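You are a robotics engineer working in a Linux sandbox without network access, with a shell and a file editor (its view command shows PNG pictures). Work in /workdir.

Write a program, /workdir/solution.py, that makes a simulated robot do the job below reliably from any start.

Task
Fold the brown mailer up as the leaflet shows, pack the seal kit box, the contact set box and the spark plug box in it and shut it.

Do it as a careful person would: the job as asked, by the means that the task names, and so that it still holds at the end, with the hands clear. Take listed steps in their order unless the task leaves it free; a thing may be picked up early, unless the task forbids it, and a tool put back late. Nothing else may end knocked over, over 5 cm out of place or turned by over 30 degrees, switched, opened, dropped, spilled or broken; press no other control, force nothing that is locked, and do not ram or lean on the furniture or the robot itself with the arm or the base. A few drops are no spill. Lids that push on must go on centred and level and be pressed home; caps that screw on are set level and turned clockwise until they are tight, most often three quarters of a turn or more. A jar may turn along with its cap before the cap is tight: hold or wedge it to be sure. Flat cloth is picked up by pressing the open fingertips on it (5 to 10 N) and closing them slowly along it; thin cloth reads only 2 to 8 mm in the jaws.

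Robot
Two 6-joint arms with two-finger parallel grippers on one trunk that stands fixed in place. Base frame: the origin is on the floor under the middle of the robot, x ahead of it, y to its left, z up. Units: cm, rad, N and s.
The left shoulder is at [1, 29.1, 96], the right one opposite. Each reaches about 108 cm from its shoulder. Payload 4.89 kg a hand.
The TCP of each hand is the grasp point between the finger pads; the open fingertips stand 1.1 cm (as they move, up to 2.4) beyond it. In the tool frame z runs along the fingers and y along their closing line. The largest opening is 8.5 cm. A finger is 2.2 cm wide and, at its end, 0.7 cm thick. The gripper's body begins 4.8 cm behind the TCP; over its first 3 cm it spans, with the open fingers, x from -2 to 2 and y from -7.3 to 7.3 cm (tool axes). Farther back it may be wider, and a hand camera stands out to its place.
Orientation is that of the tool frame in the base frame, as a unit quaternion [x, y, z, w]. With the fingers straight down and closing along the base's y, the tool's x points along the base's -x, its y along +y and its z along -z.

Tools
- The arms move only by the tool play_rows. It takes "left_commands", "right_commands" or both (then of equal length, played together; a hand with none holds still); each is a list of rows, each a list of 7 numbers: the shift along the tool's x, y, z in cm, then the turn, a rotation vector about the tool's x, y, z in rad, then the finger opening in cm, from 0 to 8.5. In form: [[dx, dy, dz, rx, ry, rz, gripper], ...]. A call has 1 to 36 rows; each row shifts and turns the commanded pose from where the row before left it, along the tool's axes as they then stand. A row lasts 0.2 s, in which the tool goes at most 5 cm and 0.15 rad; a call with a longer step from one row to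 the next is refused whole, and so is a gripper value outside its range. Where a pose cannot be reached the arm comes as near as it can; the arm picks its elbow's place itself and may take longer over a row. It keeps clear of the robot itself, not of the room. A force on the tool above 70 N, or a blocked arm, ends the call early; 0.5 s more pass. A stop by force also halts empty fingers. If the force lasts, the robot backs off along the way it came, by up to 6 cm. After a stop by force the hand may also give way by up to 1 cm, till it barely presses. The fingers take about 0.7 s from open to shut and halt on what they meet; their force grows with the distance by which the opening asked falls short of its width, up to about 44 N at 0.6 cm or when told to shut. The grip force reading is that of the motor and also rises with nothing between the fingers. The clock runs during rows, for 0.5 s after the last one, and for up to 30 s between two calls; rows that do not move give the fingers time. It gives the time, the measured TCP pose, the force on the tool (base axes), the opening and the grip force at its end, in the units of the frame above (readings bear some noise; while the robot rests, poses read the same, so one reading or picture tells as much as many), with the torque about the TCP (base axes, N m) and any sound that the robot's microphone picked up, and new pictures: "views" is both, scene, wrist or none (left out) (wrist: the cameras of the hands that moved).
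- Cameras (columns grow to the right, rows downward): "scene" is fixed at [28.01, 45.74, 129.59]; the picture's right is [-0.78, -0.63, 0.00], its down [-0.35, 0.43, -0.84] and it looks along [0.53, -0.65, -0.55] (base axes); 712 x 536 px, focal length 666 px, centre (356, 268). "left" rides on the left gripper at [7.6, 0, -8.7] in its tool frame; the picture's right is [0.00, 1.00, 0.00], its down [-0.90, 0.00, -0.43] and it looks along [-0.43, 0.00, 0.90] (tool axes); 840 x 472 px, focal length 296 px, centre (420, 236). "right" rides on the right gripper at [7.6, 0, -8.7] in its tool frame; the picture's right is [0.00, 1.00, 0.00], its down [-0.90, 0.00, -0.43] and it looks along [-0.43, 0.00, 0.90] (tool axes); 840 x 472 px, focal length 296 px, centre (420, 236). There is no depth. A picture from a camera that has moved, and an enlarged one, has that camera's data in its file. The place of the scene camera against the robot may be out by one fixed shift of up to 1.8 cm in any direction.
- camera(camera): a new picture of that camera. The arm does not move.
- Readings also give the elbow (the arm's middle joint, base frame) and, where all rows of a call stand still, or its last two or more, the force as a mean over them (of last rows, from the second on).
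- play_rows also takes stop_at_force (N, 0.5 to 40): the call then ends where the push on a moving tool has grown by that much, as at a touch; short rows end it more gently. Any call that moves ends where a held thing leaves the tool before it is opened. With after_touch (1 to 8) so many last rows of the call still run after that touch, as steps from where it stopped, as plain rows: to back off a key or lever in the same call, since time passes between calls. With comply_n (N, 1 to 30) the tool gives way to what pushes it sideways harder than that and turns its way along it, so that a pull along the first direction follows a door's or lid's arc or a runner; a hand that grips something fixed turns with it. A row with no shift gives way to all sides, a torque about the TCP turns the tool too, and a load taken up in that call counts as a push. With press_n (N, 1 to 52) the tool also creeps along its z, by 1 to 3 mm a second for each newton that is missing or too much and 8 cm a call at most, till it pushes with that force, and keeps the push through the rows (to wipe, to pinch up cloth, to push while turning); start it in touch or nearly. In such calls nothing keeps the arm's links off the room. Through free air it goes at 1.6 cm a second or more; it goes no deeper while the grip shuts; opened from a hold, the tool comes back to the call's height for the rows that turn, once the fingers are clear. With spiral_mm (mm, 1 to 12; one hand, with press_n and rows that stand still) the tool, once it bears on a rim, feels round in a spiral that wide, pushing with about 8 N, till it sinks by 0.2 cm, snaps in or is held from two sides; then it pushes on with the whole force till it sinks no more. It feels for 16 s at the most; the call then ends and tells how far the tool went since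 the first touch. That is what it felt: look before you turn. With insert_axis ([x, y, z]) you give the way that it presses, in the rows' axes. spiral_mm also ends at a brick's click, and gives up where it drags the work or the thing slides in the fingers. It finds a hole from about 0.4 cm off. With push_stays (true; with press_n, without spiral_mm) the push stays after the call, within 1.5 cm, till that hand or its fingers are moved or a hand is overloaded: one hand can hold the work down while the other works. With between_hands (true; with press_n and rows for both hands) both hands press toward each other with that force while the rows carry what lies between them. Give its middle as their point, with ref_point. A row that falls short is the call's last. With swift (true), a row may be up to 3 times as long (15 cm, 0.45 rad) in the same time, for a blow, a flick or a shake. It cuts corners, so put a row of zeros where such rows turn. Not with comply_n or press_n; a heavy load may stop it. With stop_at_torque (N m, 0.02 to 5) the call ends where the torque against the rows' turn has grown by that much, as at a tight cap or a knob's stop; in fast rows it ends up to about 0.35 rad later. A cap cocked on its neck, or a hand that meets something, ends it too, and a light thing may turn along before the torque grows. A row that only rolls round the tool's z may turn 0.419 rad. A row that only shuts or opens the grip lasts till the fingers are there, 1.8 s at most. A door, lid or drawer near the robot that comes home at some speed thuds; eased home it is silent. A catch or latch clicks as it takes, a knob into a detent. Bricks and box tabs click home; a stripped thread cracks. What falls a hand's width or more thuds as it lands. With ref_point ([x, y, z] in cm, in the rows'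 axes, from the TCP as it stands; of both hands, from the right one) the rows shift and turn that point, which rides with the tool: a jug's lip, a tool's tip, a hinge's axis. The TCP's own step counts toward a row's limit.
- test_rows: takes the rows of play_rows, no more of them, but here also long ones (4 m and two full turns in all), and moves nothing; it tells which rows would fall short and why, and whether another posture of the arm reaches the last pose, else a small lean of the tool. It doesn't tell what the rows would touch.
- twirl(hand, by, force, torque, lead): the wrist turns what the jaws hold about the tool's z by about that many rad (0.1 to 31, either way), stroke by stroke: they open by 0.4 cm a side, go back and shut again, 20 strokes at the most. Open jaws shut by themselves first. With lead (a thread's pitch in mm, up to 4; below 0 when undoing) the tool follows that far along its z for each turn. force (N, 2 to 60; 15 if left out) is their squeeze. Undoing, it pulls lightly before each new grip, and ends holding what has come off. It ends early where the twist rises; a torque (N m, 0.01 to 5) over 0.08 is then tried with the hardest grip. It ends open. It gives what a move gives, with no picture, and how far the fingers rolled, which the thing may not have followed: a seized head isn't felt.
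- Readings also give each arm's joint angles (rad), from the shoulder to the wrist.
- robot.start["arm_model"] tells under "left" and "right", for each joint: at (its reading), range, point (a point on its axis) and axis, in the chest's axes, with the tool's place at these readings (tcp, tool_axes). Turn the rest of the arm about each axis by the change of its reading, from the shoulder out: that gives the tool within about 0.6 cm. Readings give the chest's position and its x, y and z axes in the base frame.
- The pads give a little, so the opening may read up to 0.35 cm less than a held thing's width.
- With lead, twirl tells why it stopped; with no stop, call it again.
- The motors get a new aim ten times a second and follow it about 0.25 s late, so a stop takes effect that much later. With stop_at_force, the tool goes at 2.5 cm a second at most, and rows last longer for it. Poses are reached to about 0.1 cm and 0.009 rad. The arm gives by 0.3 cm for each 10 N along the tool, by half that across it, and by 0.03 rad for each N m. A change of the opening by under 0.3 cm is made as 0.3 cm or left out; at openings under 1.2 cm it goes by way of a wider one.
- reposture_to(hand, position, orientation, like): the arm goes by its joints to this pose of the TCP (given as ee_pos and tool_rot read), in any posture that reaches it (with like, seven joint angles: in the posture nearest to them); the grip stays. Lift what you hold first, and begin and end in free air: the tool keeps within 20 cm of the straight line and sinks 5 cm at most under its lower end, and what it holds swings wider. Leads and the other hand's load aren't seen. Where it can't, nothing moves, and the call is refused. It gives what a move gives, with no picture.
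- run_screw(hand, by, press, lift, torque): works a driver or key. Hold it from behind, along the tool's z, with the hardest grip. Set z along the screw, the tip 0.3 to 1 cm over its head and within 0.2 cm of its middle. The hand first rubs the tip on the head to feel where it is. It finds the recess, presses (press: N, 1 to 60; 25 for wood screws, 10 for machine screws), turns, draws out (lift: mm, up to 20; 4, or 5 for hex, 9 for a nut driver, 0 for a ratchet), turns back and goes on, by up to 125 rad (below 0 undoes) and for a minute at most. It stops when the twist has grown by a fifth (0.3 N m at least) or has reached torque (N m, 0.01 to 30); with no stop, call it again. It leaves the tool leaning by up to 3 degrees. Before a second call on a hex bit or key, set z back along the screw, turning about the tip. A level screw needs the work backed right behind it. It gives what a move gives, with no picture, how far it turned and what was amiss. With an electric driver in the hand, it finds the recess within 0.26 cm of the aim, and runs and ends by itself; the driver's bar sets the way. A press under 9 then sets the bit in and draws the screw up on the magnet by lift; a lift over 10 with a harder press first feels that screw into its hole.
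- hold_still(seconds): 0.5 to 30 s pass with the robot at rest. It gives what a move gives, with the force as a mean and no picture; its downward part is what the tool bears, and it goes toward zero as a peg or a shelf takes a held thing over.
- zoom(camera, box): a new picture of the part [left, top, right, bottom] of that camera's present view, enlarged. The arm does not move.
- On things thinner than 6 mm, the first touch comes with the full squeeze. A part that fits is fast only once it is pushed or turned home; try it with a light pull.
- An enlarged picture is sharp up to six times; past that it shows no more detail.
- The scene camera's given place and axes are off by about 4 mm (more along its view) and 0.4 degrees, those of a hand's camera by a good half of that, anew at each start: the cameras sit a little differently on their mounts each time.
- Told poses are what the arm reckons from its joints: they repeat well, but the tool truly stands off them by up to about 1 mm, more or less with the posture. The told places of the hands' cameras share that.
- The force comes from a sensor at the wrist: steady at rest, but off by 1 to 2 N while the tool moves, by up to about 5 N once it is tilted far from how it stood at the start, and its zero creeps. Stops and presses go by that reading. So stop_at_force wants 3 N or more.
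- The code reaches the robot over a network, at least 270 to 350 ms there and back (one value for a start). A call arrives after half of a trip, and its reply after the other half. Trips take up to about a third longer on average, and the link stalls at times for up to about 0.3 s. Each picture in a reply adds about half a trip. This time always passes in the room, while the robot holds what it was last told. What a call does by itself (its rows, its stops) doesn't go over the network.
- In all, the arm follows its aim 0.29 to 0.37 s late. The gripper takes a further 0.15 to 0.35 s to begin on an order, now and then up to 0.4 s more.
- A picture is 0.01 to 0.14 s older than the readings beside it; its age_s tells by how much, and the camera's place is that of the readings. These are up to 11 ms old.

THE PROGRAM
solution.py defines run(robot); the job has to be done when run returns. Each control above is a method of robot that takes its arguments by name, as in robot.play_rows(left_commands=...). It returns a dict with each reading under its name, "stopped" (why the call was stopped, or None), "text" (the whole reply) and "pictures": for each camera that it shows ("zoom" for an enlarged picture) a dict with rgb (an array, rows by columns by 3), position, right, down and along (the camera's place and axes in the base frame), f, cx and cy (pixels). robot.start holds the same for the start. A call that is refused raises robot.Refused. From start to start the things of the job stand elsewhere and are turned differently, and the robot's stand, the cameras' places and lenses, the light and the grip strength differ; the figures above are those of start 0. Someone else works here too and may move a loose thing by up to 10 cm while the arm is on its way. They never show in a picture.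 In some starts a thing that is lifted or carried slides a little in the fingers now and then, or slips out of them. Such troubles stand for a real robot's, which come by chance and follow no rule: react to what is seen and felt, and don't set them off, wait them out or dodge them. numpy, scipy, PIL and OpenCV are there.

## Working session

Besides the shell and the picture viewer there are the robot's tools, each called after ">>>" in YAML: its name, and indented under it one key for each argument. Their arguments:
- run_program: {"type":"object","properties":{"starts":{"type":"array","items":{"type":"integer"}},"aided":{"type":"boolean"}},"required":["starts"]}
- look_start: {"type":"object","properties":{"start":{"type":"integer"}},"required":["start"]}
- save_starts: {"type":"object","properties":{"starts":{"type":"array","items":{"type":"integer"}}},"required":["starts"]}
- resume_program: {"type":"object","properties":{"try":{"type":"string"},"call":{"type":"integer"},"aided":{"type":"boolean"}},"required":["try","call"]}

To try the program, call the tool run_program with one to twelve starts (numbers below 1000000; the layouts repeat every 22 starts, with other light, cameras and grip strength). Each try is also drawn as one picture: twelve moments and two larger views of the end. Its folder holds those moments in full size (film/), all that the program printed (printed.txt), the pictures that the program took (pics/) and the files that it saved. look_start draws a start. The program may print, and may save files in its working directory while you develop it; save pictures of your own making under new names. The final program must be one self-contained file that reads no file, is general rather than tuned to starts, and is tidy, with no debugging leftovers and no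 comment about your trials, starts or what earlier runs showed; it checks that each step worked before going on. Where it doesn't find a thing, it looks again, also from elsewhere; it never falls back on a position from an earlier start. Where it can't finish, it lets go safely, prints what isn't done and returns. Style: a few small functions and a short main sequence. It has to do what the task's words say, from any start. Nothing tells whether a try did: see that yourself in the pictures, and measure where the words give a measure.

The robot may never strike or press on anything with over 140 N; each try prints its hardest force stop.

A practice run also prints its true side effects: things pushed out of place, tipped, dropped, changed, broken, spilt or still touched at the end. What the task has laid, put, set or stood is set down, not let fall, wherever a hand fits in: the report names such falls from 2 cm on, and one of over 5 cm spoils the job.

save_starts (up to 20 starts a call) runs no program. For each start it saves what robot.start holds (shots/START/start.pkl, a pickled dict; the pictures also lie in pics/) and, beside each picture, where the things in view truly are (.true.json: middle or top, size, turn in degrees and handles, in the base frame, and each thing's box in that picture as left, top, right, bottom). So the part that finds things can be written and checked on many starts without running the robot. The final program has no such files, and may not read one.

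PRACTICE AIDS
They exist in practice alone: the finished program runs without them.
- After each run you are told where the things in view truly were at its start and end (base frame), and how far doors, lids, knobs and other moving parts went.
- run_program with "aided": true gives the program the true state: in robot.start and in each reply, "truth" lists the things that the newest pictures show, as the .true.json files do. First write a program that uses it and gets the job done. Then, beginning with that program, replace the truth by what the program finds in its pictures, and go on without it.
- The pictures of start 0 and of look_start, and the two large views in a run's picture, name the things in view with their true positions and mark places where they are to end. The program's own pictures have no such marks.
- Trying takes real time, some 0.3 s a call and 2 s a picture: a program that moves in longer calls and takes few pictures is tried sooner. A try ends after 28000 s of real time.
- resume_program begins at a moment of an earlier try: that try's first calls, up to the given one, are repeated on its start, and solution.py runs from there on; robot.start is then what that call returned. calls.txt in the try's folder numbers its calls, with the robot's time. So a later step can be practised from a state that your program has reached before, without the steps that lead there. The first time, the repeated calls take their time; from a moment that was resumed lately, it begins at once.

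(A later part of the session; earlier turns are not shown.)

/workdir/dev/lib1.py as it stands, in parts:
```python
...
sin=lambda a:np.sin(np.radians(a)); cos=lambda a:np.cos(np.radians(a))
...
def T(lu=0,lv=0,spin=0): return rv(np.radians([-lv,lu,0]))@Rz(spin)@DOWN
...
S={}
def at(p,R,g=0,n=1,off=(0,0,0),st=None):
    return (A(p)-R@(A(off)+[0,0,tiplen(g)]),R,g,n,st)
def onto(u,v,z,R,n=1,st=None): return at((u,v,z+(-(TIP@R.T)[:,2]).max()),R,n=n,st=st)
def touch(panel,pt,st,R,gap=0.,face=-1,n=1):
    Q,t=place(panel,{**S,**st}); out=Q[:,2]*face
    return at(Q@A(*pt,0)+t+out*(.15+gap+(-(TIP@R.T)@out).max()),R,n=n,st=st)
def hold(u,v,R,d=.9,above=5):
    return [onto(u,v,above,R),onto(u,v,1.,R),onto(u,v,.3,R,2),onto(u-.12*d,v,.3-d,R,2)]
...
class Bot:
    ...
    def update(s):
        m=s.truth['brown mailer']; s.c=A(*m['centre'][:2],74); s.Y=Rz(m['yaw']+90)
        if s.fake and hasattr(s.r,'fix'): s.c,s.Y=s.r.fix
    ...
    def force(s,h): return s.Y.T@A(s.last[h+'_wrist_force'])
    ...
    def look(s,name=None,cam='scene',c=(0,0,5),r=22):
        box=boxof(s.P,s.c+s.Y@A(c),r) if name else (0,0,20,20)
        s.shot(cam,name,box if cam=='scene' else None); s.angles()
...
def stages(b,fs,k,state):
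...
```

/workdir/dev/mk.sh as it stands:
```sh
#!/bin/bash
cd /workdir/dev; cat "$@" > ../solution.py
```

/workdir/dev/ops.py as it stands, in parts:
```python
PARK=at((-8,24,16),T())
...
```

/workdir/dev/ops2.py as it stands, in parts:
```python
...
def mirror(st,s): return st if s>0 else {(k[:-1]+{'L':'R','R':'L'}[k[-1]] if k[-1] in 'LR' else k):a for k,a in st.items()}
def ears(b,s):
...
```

>>> resume_program:
  try: "017_start45"
  call: 28
  aided: true

```text
start 45: the program ran to its end; ended at 151 s after 52 calls; force stops 0; side effects: pk box is still touched; picture: runs/019_start45/film.png
truly, at the start (base frame, cm): brown mailer middle [66.4, 4.2, 74.1], turned -89.0 degrees; seal kit box middle [85.7, -33.1, 74.9], turned 91.0 degrees; brown mailer inside top [66.8, 4.2, 74.3], turned -89.0 degrees; contact set box middle [81.7, -16.3, 74.9], turned -81.0 degrees; spark plug box middle [91.9, 34.4, 75.1], turned -142.0 degrees; brown mailer right inner wall middle [66.7, -14.9, 74.1], turned to 0.0 degrees (shut 90.0, open 0.0); brown mailer right wall top middle [66.6, -11.8, 74.1], turned to 0.0 degrees (shut 90.0, open 0.0); brown mailer left inner wall middle [66.1, 23.4, 74.1], turned to 0.0 degrees (shut 90.0, open 0.0); brown mailer right front ear middle [58.1, -7.9, 74.1], turned to -0.0 degrees (shut 90.0, open 0.0); brown mailer right outer wall middle [66.6, -8.5, 74.1], turned to -0.0 degrees (shut 90.0, open 0.0); brown mailer left wall top middle [66.1, 20.2, 74.1], turned to 0.0 degrees (shut 90.0, open 0.0); brown mailer left outer wall middle [66.2, 17.0, 74.1], turned to -0.0 degrees (shut 90.0, open 0.0); brown mailer left back ear middle [74.6, 16.3, 74.1], turned to 0.0 degrees (shut 90.0, open 0.0);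 brown mailer right back ear middle [75.0, -7.6, 74.1], turned to 0.0 degrees (shut 90.0, open 0.0); brown mailer left front ear middle [57.8, 16.1, 74.1], turned to -0.0 degrees (shut 90.0, open 0.0); brown mailer left lid wing middle [83.2, 15.3, 74.1], turned to 0.0 degrees (shut 90.0, open 0.0)
truly, at the end (base frame, cm): brown mailer middle [66.1, 4.3, 74.1], turned -89.0 degrees; seal kit box middle [85.7, -33.1, 74.9], turned 91.0 degrees; brown mailer inside top [66.5, 4.3, 74.3], turned -89.0 degrees; contact set box middle [81.7, -16.3, 74.9], turned -81.0 degrees; spark plug box middle [91.9, 34.4, 75.1], turned -142.0 degrees; brown mailer back wall middle [72.1, 4.4, 77.0], turned to 82.5 degrees (shut 90.0, open 0.0); brown mailer left front ear middle [58.7, 15.8, 76.8], turned to -32.2 degrees (shut 90.0, open 0.0); brown mailer front wall middle [60.2, 4.2, 77.0], turned to 86.4 degrees (shut 90.0, open 0.0); brown mailer right back ear middle [73.6, -7.1, 76.7], turned to -34.3 degrees (shut 90.0, open 0.0); brown mailer right outer wall middle [66.3, -8.4, 74.2], turned to 0.9 degrees (shut 90.0, open 0.0); brown mailer lid middle [74.7, 4.4, 84.9], turned to -17.0 degrees (shut 90.0, open 0.0); brown mailer left outer wall middle [65.8, 17.0, 74.2], turned to 0.9 degrees (shut 90.0, open 0.0); brown mailer right front ear middle [59.1, -7.4, 76.8], turned to -32.5 degrees (shut 90.0, open 0.0); brown mailer right lid wing middle [74.9, -6.4, 85.0], turned to -0.0 degrees (shut 90.0, open 0.0); brown mailer right wall top middle [66.3, -11.7, 74.2], turned to -0.0 degrees (shut 90.0, open 0.0); brown mailer left wall top middle [65.8, 20.3, 74.2], turned to -0.0 degrees (shut 90.0, open 0.0)
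truly, parts that move: brown mailer right inner wall turns from 90 (shut) to 0 (open) degrees: 0 at the start, 0 to 0 on the way, -0 at the end; brown mailer right wall top turns from 90 (shut) to 0 (open) degrees: 0 at the start, 0 to 0 on the way, -0 at the end; brown mailer left inner wall turns from 90 (shut) to 0 (open) degrees: 0 at the start, 0 to 0 on the way, 0 at the end; brown mailer right front ear turns from 90 (shut) to 0 (open) degrees: -0 at the start, -73.6 to -0 on the way, -32.5 at the end; brown mailer right outer wall turns from 90 (shut) to 0 (open) degrees: -0 at the start, -0 to 0.9 on the way, 0.9 at the end; brown mailer left wall top turns from 90 (shut) to 0 (open) degrees: 0 at the start, 0 to 0 on the way, -0 at the end; brown mailer left outer wall turns from 90 (shut) to 0 (open) degrees: -0 at the start, -0 to 0.9 on the way, 0.9 at the end; brown mailer left back ear turns from 90 (shut) to 0 (open) degrees: 0 at the start, -69.4 to 0.1 on the way, -34.6 at the end
```

```bash
cd /workdir; grep '>>' $(ls -d runs/* | tail -1)/log.txt
```

```text
>> free front 86.3 F [0.4,-0.9,-0.4] [-3.32,6.53,3.9]
>> in 82 front 81.1 F [0.5,-0.9,-0.7] [-5.03,6.54,4.51]
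>> in 76 front 78.8 F [6.7,-0.7,-0.3] [-5.27,6.54,4.6]
>> in 95 front 80.4 F [-0.0,-0.6,-0.5] [-4.05,6.54,4.27]
>> in 68 front 69.6 F [10.1,-0.1,1.5] [-5.84,6.55,4.67]
>> in 95 front 80.2 F [-0.4,-0.6,-1.0] [-4.07,6.58,4.3]
>> in 55 front 59.1 F [15.1,-1.8,8.1] [-6.57,6.53,4.82]
>> in 95 front 79.5 F [-0.0,-0.8,-0.1] [-4.06,6.57,4.21]
>> free front 79.5 F [0.9,-0.0,0.5] [-13.07,6.57,3.03]
>> out 80 front 83.7 F [0.1,-0.4,0.2] [-7.57,6.59,4.05]
>> out 90 front 92.9 F [-0.6,-0.8,-0.4] [-6.86,6.58,4.28]
>> out 100 front 102.9 F [-0.5,0.3,0.1] [-6.01,6.56,4.46]
>> out 85 front 88.2 F [1.0,-0.6,-0.4] [-7.19,6.58,4.2]
>> out 60 front 86.4 F [1.6,-0.4,0.1] [-8.88,6.61,3.12]
>> out 115 front 116.3 F [-0.1,-0.8,0.2] [-4.79,6.54,4.44]
>> out 100 front 102.5 F [1.1,-0.5,0.4] [-6.04,6.55,4.56]
>> out 60 front 86.4 F [1.0,-0.1,0.2] [-8.92,6.54,3.2]
```

```bash
cd /workdir/dev
cat > ops3.py <<'E'
RH=T(0,-22,90); HH=(0,-3.3)
def nudge(b,s):
    Rn=T(5,65,0); R=T(-15,10)
    w=lambda a,v=11.9: touch('wingL',(16.5,v),{'back':a},Rn)
    f=lambda a: touch('front',(-10.2,6),{'front':a},R)
    b.side(s,[at((-12,12,8),R),f(55),f(75),f(92),f(92)[:3]+(2,{'front':90}),f(70),at((-11,14,9),R),at((5,22,10),T(0,45)),w(50,17),w(50),w(65),w(80),w(97),w(97)[:3]+(2,{'back':90}),w(80),w(80,17)],[at((0,-4,10),RH)]+hold(*HH,RH,1.2),v=3,tag='N')
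    b.look('n'); S.update(front=86,back=84)
def side(b,s):
    R0=T(0,0,-90); X=(-1.07,0,0)
    b.side(s,[at((0,25,8),R0),at((0,23,1),R0,off=X),at((0,23,-.12),R0,off=X,n=4)],None if b.force('left' if s<0 else 'right')[2]>8 or s<0 else [at((0,-4,10),RH)]+hold(*HH,RH,1.2),tag='E reach')
    b.side(s,[at((0,21.7,-.12),R0,off=X)],v=.25,tag='E push')
    edge=lambda a,r,lean: at((0,9.82+r*cos(a),r*sin(a)),T(0,lean,-90),off=X,st={'outerL':a})
    b.side(s,[edge(3,11.85,0),edge(7,11.75,8),edge(13,11.6,20),edge(20,11.45,32),edge(27,11.3,40)],v=.5,w=.06,tag='E lift')
    b.look()
    inner=lambda o,p,R,r=4.7: touch('innerL',(0,16.3+r),{'outerL':o,'topL':p*.55,'innerL':p*.45},R)
    b.side(s,[inner(40,4,T(0,40,-90),5.2),inner(55,6,T(0,38,-90),4.8),inner(70,6,T(0,30,-80)),inner(90,6,T(0,25,-60)),inner(90,30,T(0,15,-30),4.5),inner(90,60,T(0,5,0),4.3),inner(90,80,T(),4.2)],v=1.2,tag='E raise')
    b.look('s%da'%s)
    G=4.6; OUT=10.1
    jaw=lambda g,z,n=1,p=180: at((0,OUT-g/2,z),T(),g=g,n=n,st={'outerL':90,'topL':min(90,p*.55),'innerL':p-min(90,p*.55)})
    b.side(s,[at((0,5.6+g/2,6.9),T(),g=g,n=2,st={'outerL':90,'topL':44,'innerL':36}) for g in (1.5,3,G,G)],tag='E open')
    b.look()
    b.side(s,[jaw(G,5,p=105),jaw(G,2.6,p=133)],v=.6,tag='E down')
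    b.look('s%db'%s)
    b.side(s,[jaw(3.6,2.3,3,145),jaw(2.7,2.2,3,155),jaw(1.9,2.2,3,166)],tag='E close')
    b.look()
    b.side(s,[at((0,9.5,2.2),T(),g=.9,n=5)],tag='E pinch')
    b.look(); S.update(mirror(dict(outerL=90,topL=90,innerL=90,feL=90,beL=90),s))
    b.side(s,[at((0,9.5,2.2),T(),g=3,n=4),at((0,9.5,10),T(),g=3),PARK],tag='E leave')
    b.side(s,None,[onto(*HH,1.5,RH,2),at((0,-4,10),RH)],tag='E release')
    b.look('s%dc'%s); b.update()
E
cat > e11.py <<'E'
def main(b):
    stages(b,[walls,lambda b:ears(b,1),lambda b:ears(b,-1),lambda b:nudge(b,-1),lambda b:side(b,-1),lambda b:side(b,1)],3,dict(back=67,front=75,lid=-17,beL=92,beR=92,feL=92,feR=92))
E
./mk.sh lib1.py ops.py ops2.py ops3.py e11.py; python3 fake.py 45 | cut -c1-220; tail -2 ../runs/018_start45/calls.txt
```

```text
49 N (36) Llink-lid:-0.1@33 Rpad-wingR:-0.1@32 Llink-wingL:-0.1@34 Rpad-front:0.6@7
50 N (4) Rpad-wingR:-0.1@0
54 E lift (16) Rpad-innerR:0.6@15
60 E down (8) Rlink-topR:0.3@7 Rlink-outerR:0.4@7 Rpad-feR:0.5@7 Rpad-beR:0.5@7 Rpad-outerR:0.6@7
62 E close (9) Rlink-topR:-0.1@3 Rlink-outerR:-0.1@6 Rpad-feR:0.2@0 Rpad-beR:0.2@0 Rlink-innerR:0.4@0 Rpad-topR:0.5@3 Rpad-outerR:0.5@3
64 E pinch (5) Rlink-topR:-0.1@0 Rlink-innerR:-0.1@1 Rpad-feR:0.2@4 Rpad-beR:0.2@4 Rlink-outerR:0.4@0 Rpad-innerR:0.5@0 Rpad-topR:0.5@0
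71 E lift (16) Lpad-innerL:0.6@15
77 E down (8) Llink-topL:0.3@7 Llink-outerL:0.4@7 Lpad-feL:0.6@7 Lpad-beL:0.6@7 Lpad-outerL:0.7@7
79 E close (9) Llink-outerL:-0.1@3 Llink-topL:-0.1@3 Lpad-feL:0.2@0 Lpad-beL:0.2@0 Llink-innerL:0.4@0 Lpad-outerL:0.5@3 Lpad-topL:0.5@3
81 E pinch (5) Llink-topL:-0.1@0 Llink-innerL:-0.1@1 Lpad-feL:0.2@4 Lpad-beL:0.2@4 Llink-outerL:0.4@0 Lpad-innerL:0.5@0 Lpad-topL:0.5@0
t 189.1 calls 85
49 137.9 s play_rows
50 138.3 s zoom
```

```bash
cd /workdir/dev; ls -la; cat lib1.py
```

```text
total 116
drwxr-xr-x 2 agent agent 4096 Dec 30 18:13 .
drwxr-xr-x 7 agent agent 4096 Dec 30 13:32 ..
-rw-r--r-- 1 agent agent  722 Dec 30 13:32 e1.py
-rw-r--r-- 1 agent agent  769 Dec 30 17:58 e10.py
-rw-r--r-- 1 agent agent  195 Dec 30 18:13 e11.py
-rw-r--r-- 1 agent agent 1283 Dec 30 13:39 e2.py
-rw-r--r-- 1 agent agent 1326 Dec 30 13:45 e3.py
-rw-r--r-- 1 agent agent 2207 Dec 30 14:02 e4.py
-rw-r--r-- 1 agent agent 1159 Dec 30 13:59 e5.py
-rw-r--r-- 1 agent agent 2292 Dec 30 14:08 e6.py
-rw-r--r-- 1 agent agent   76 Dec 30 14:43 e7.py
-rw-r--r-- 1 agent agent  804 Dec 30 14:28 e8.py
-rw-r--r-- 1 agent agent  139 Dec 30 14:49 e9.py
-rw-r--r-- 1 agent agent 7725 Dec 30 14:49 fake.py
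-rw-r--r-- 1 agent agent 1511 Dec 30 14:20 hand.py
-rw-r--r-- 1 agent agent 5156 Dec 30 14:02 lib0.py
-rw-r--r-- 1 agent agent 7437 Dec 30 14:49 lib1.py
-rwxr-xr-x 1 agent agent   55 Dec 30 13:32 mk.sh
-rw-r--r-- 1 agent agent  718 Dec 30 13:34 mont.py
-rw-r--r-- 1 agent agent 3573 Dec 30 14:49 ops.py
-rw-r--r-- 1 agent agent 1463 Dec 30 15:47 ops2.py
-rw-r--r-- 1 agent agent 2147 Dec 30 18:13 ops3.py
-rw-r--r-- 1 agent agent 1623 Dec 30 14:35 opt.py
-rw-r--r-- 1 agent agent 1072 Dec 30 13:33 rect.py
-rw-r--r-- 1 agent agent  792 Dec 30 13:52 tops.py
import numpy as np, json, time, pickle
from scipy.spatial.transform import Rotation as Rot
from PIL import Image
A=lambda *a: np.array(a[0] if len(a)==1 else a,float)
def unit(v): v=A(v); return v/np.linalg.norm(v)
def rv(v): return Rot.from_rotvec(A(v)).as_matrix()
def Rz(d): return rv([0,0,np.radians(d)])
sin=lambda a:np.sin(np.radians(a)); cos=lambda a:np.cos(np.radians(a))
DOWN=np.diag([-1.,1,-1])
def T(lu=0,lv=0,spin=0): return rv(np.radians([-lv,lu,0]))@Rz(spin)@DOWN
def mix(a,xs,*ys):
    r=[float(np.interp(a,xs,y)) for y in ys]; return r if len(r)>1 else r[0]
LOG=open('log.txt','w')
def log(*a):
    print(*[str(np.round(x,2).tolist()).replace(' ','') if isinstance(x,np.ndarray) else (round(x,2) if isinstance(x,float) else x) for x in a],file=LOG,flush=True)
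HINGES={'front':('base',(-5.65,0),(-1,0)),'back':('base',(5.65,0),(1,0)),'lid':('back',(11.4,0),(1,0)),'tuck':('lid',(22.4,0),(1,0))}
SHAPES={'base':[(-5.65,-9.82),(5.65,-9.82),(5.65,9.82),(-5.65,9.82)],'front':[(-11.4,-9.5),(-5.65,-9.5),(-5.65,9.5),(-11.4,9.5)],
 'back':[(5.65,-9.5),(11.4,-9.5),(11.4,9.5),(5.65,9.5)],'lid':[(11.4,-8.7),(22.4,-8.7),(22.4,8.7),(11.4,8.7)],
 'tuck':[(22.4,-8.3),(25.6,-8.3),(27,-7.6),(27.6,-6.2),(27.6,6.2),(27,7.6),(25.6,8.3),(22.4,8.3)]}
for s,n in ((1,'L'),(-1,'R')):
    for k,par,v,pts in (('fe','front',9.5,[(-5.9,9.5),(-5.9,14.75),(-9.7,14.75),(-11.1,12.2),(-11.1,9.5)]),('be','back',9.5,[(5.9,9.5),(5.9,14.75),(9.7,14.75),(11.1,12.2),(11.1,9.5)]),
        ('wing','lid',8.7,[(11.65,8.7),(12.3,10.3),(13.6,11.8),(15.4,12.9),(17.5,13.3),(20.2,13),(21.7,8.7)]),('outer','base',9.82,[(-5.8,9.82),(5.8,9.82),(5.8,15.65),(-5.8,15.65)]),
        ('top','outer'+n,15.65,[(-5.6,15.65),(5.6,15.65),(5.6,16.3),(-5.6,16.3)]),('inner','top'+n,16.3,[(-5.4,16.3),(5.4,16.3),(5.1,21.95),(-5.1,21.95)])):
        HINGES[k+n]=(par,(0,v*s),(0,s)); SHAPES[k+n]=[(a,b*s) for a,b in pts]
def place(panel,ang):
    if panel=='base': return np.eye(3),A(0,0,.15)
    par,p,d=HINGES[panel]; R,t=place(par,ang); p=A(*p,0)
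    Q=rv(np.cross([*d,0],[0,0,1])*np.radians(ang.get(panel,0)))
    return R@Q,t+R@(p-Q@p)
def tiplen(g): return float(np.interp(g,[0,2,4.5,6.5,8.5],[2.36,2.39,2.16,1.75,1.08]))
TIP=A([(x,y*k,z) for x in(-1.07,1.07) for y in(-1,1) for k,z in((.42,0),(.7,-.4))])
S={}
def at(p,R,g=0,n=1,off=(0,0,0),st=None):
    return (A(p)-R@(A(off)+[0,0,tiplen(g)]),R,g,n,st)
def onto(u,v,z,R,n=1,st=None): return at((u,v,z+(-(TIP@R.T)[:,2]).max()),R,n=n,st=st)
def touch(panel,pt,st,R,gap=0.,face=-1,n=1):
    Q,t=place(panel,{**S,**st}); out=Q[:,2]*face
    return at(Q@A(*pt,0)+t+out*(.15+gap+(-(TIP@R.T)@out).max()),R,n=n,st=st)
def hold(u,v,R,d=.9,above=5):
    return [onto(u,v,above,R),onto(u,v,1.,R),onto(u,v,.3,R,2),onto(u-.12*d,v,.3-d,R,2)]
NAMES={'front wall':'front','back wall':'back','lid':'lid','tuck flap':'tuck'}
for a,b in (('left','L'),('right','R')):
    for k,v in {'front ear':'fe','back ear':'be','lid wing':'wing','outer wall':'outer','wall top':'top','inner wall':'inner'}.items(): NAMES[a+' '+k]=v+b
class Bot:
    def __init__(s,robot):
        s.r=robot; s.last=robot.start; s.n=0; s.fake=type(robot).__name__=='Fake'
        s.g={h:min(8.5,max(0,robot.start[h+'_gripper_width'])) for h in ('left','right')}
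        s.g={h:0 if g<.1 else g for h,g in s.g.items()}
        s.cmd={h:s.pose(h) for h in ('left','right')}
        s.P=s.shot('scene'); s.update(); s.angles()
    def update(s):
        m=s.truth['brown mailer']; s.c=A(*m['centre'][:2],74); s.Y=Rz(m['yaw']+90)
        if s.fake and hasattr(s.r,'fix'): s.c,s.Y=s.r.fix
    def sync(s,*hs):
        for h in hs or ('left','right'): s.cmd[h]=s.pose(h)
    def pose(s,h): return A(s.last[h+'_ee_pos']),Rot.from_quat(s.last[h+'_tool_rot']).as_matrix()
    def force(s,h): return s.Y.T@A(s.last[h+'_wrist_force'])
    def tip(s,h):
        p,R=s.pose(h); return s.Y.T@(p+R[:,2]*tiplen(s.last[h+'_gripper_width'])-s.c)
    def rows(s,h,way,v,w):
        p,R=s.cmd[h]; out=[]; sts=[]
        for q,Q,g,n,st in way:
            q=s.c+s.Y@q; Q=s.Y@Q; t=Rot.from_matrix(R.T@Q).as_rotvec()
            n=int(max(n,np.ceil(np.linalg.norm(q-p)/v-1e-6),np.ceil(np.linalg.norm(t)/w-1e-6))); d=(q-p)/n
            for i in range(n):
                out.append([*(R.T@d),*(t/n),g]); R=R@rv(t/n); sts.append((st,(i+1)/n))
            p,R=q,Q
        s.g[h]=g; s.cmd[h]=(p,R); s.sts[h]=sts
        return out
    def go(s,left=None,right=None,v=4.,w=.14,tag='',**kw):
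        s.sts={}; rows={h:s.rows(h,way,v,w) for h,way in (('left',left),('right',right)) if way}
        n=max(len(x) for x in rows.values())
        for h in rows: rows[h]+= [[0]*6+[s.g[h]]]*(n-len(rows[h]))
        for i in range(0,n,36):
            if s.fake: s.r.note(s,i,tag,S,place,SHAPES)
            s.last=s.r.play_rows(views='none',**{h+'_commands':[[float(x) for x in r] for r in rows[h][i:i+36]] for h in rows},**kw); s.n+=1
            log(s.n,tag,'t',s.last['t'],*[x for h in ('left','right') for x in (h[0].upper(),*((s.tip(h).round(1),) if h in rows else ()),'F'+str(s.force(h).round().astype(int).tolist()).replace(' ',''),*([s.last[h+'_gripper_width']] if s.g[h] or s.last[h+'_gripper_width']>.1 else []))],(s.last['stopped'] or '')[:70], *[l for l in s.last['text'].split('\n') if 'sound' in l or 'short' in l or 'hear' in l])
            if s.last['stopped']:
                s.sync(*rows)
                if 'stop_at_force' not in kw: s.look('stop'); raise Stop
                break
        return s.last
    def side(s,sg,mover=None,holder=None,**kw):
        M=np.diag([1.,sg,1]); f=lambda way: way and [(M@p,M@R@M,g,n,st and {(k[:-1]+'R' if sg<0 and k[-1]=='L' else k[:-1]+'L' if sg<0 and k[-1]=='R' else k):a for k,a in st.items()}) for p,R,g,n,st in way]
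        a,b=f(mover),f(holder)
        return s.go(*((a,b) if sg>0 else (b,a)),**kw)
    def shot(s,cam,name=None,box=None):
        r=s.r.zoom(camera=cam,box=list(box)) if box is not None else s.r.camera(camera=cam); s.n+=1
        P=r['pictures']['zoom' if box is not None else cam]
        if name: Image.fromarray(P['rgb']).save(name+'.png'); pickle.dump(P,open(name+'.pkl','wb'))
        s.truth={t['name'].replace('brown mailer ',''):t for t in r.get('truth',[])}
        return P
    def angles(s):
        log('   ',' '.join(sorted(NAMES[k]+'=%g'%round(t['now']) for k,t in s.truth.items() if 'now' in t and abs(t['now'])>.6)),*[(t['centre'],t['yaw']+90,t['tilt']) for k,t in s.truth.items() if k=='brown mailer'])
    def look(s,name=None,cam='scene',c=(0,0,5),r=22):
        box=boxof(s.P,s.c+s.Y@A(c),r) if name else (0,0,20,20)
        s.shot(cam,name,box if cam=='scene' else None); s.angles()
class Stop(Exception): pass
def boxof(P,c,r):
    d=A(c)-P['position']; z=d@P['along']; x=d@P['right']/z*P['f']+P['cx']; y=d@P['down']/z*P['f']+P['cy']; k=r/z*P['f']
    H,W=P['rgb'].shape[:2]
    return [int(max(0,x-k*1.33)),int(max(0,y-k)),int(min(W,x+k*1.33)),int(min(H,y+k))]
def run(robot):
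    try: main(Bot(robot))
    except Stop: pass
def sense(b):
    if b.fake: return
    b.look(); b.update(); S.update({NAMES[k]:t['now'] for k,t in b.truth.items() if 'now' in t})
def stages(b,fs,k,state):
    if b.fake:
        b.r.quiet=True
        for f in fs[:k]: f(b)
        b.r.quiet=False
    else:
        S.update(state)
        up={h:[(b.Y.T@(b.cmd[h][0]+[0,0,2.5]-b.c),b.Y.T@b.cmd[h][1],b.g[h],3,None)] for h in b.cmd if b.force(h)[2]>8}
        if up: b.go(**up); b.sync()
    for f in fs[k:]: f(b)
```

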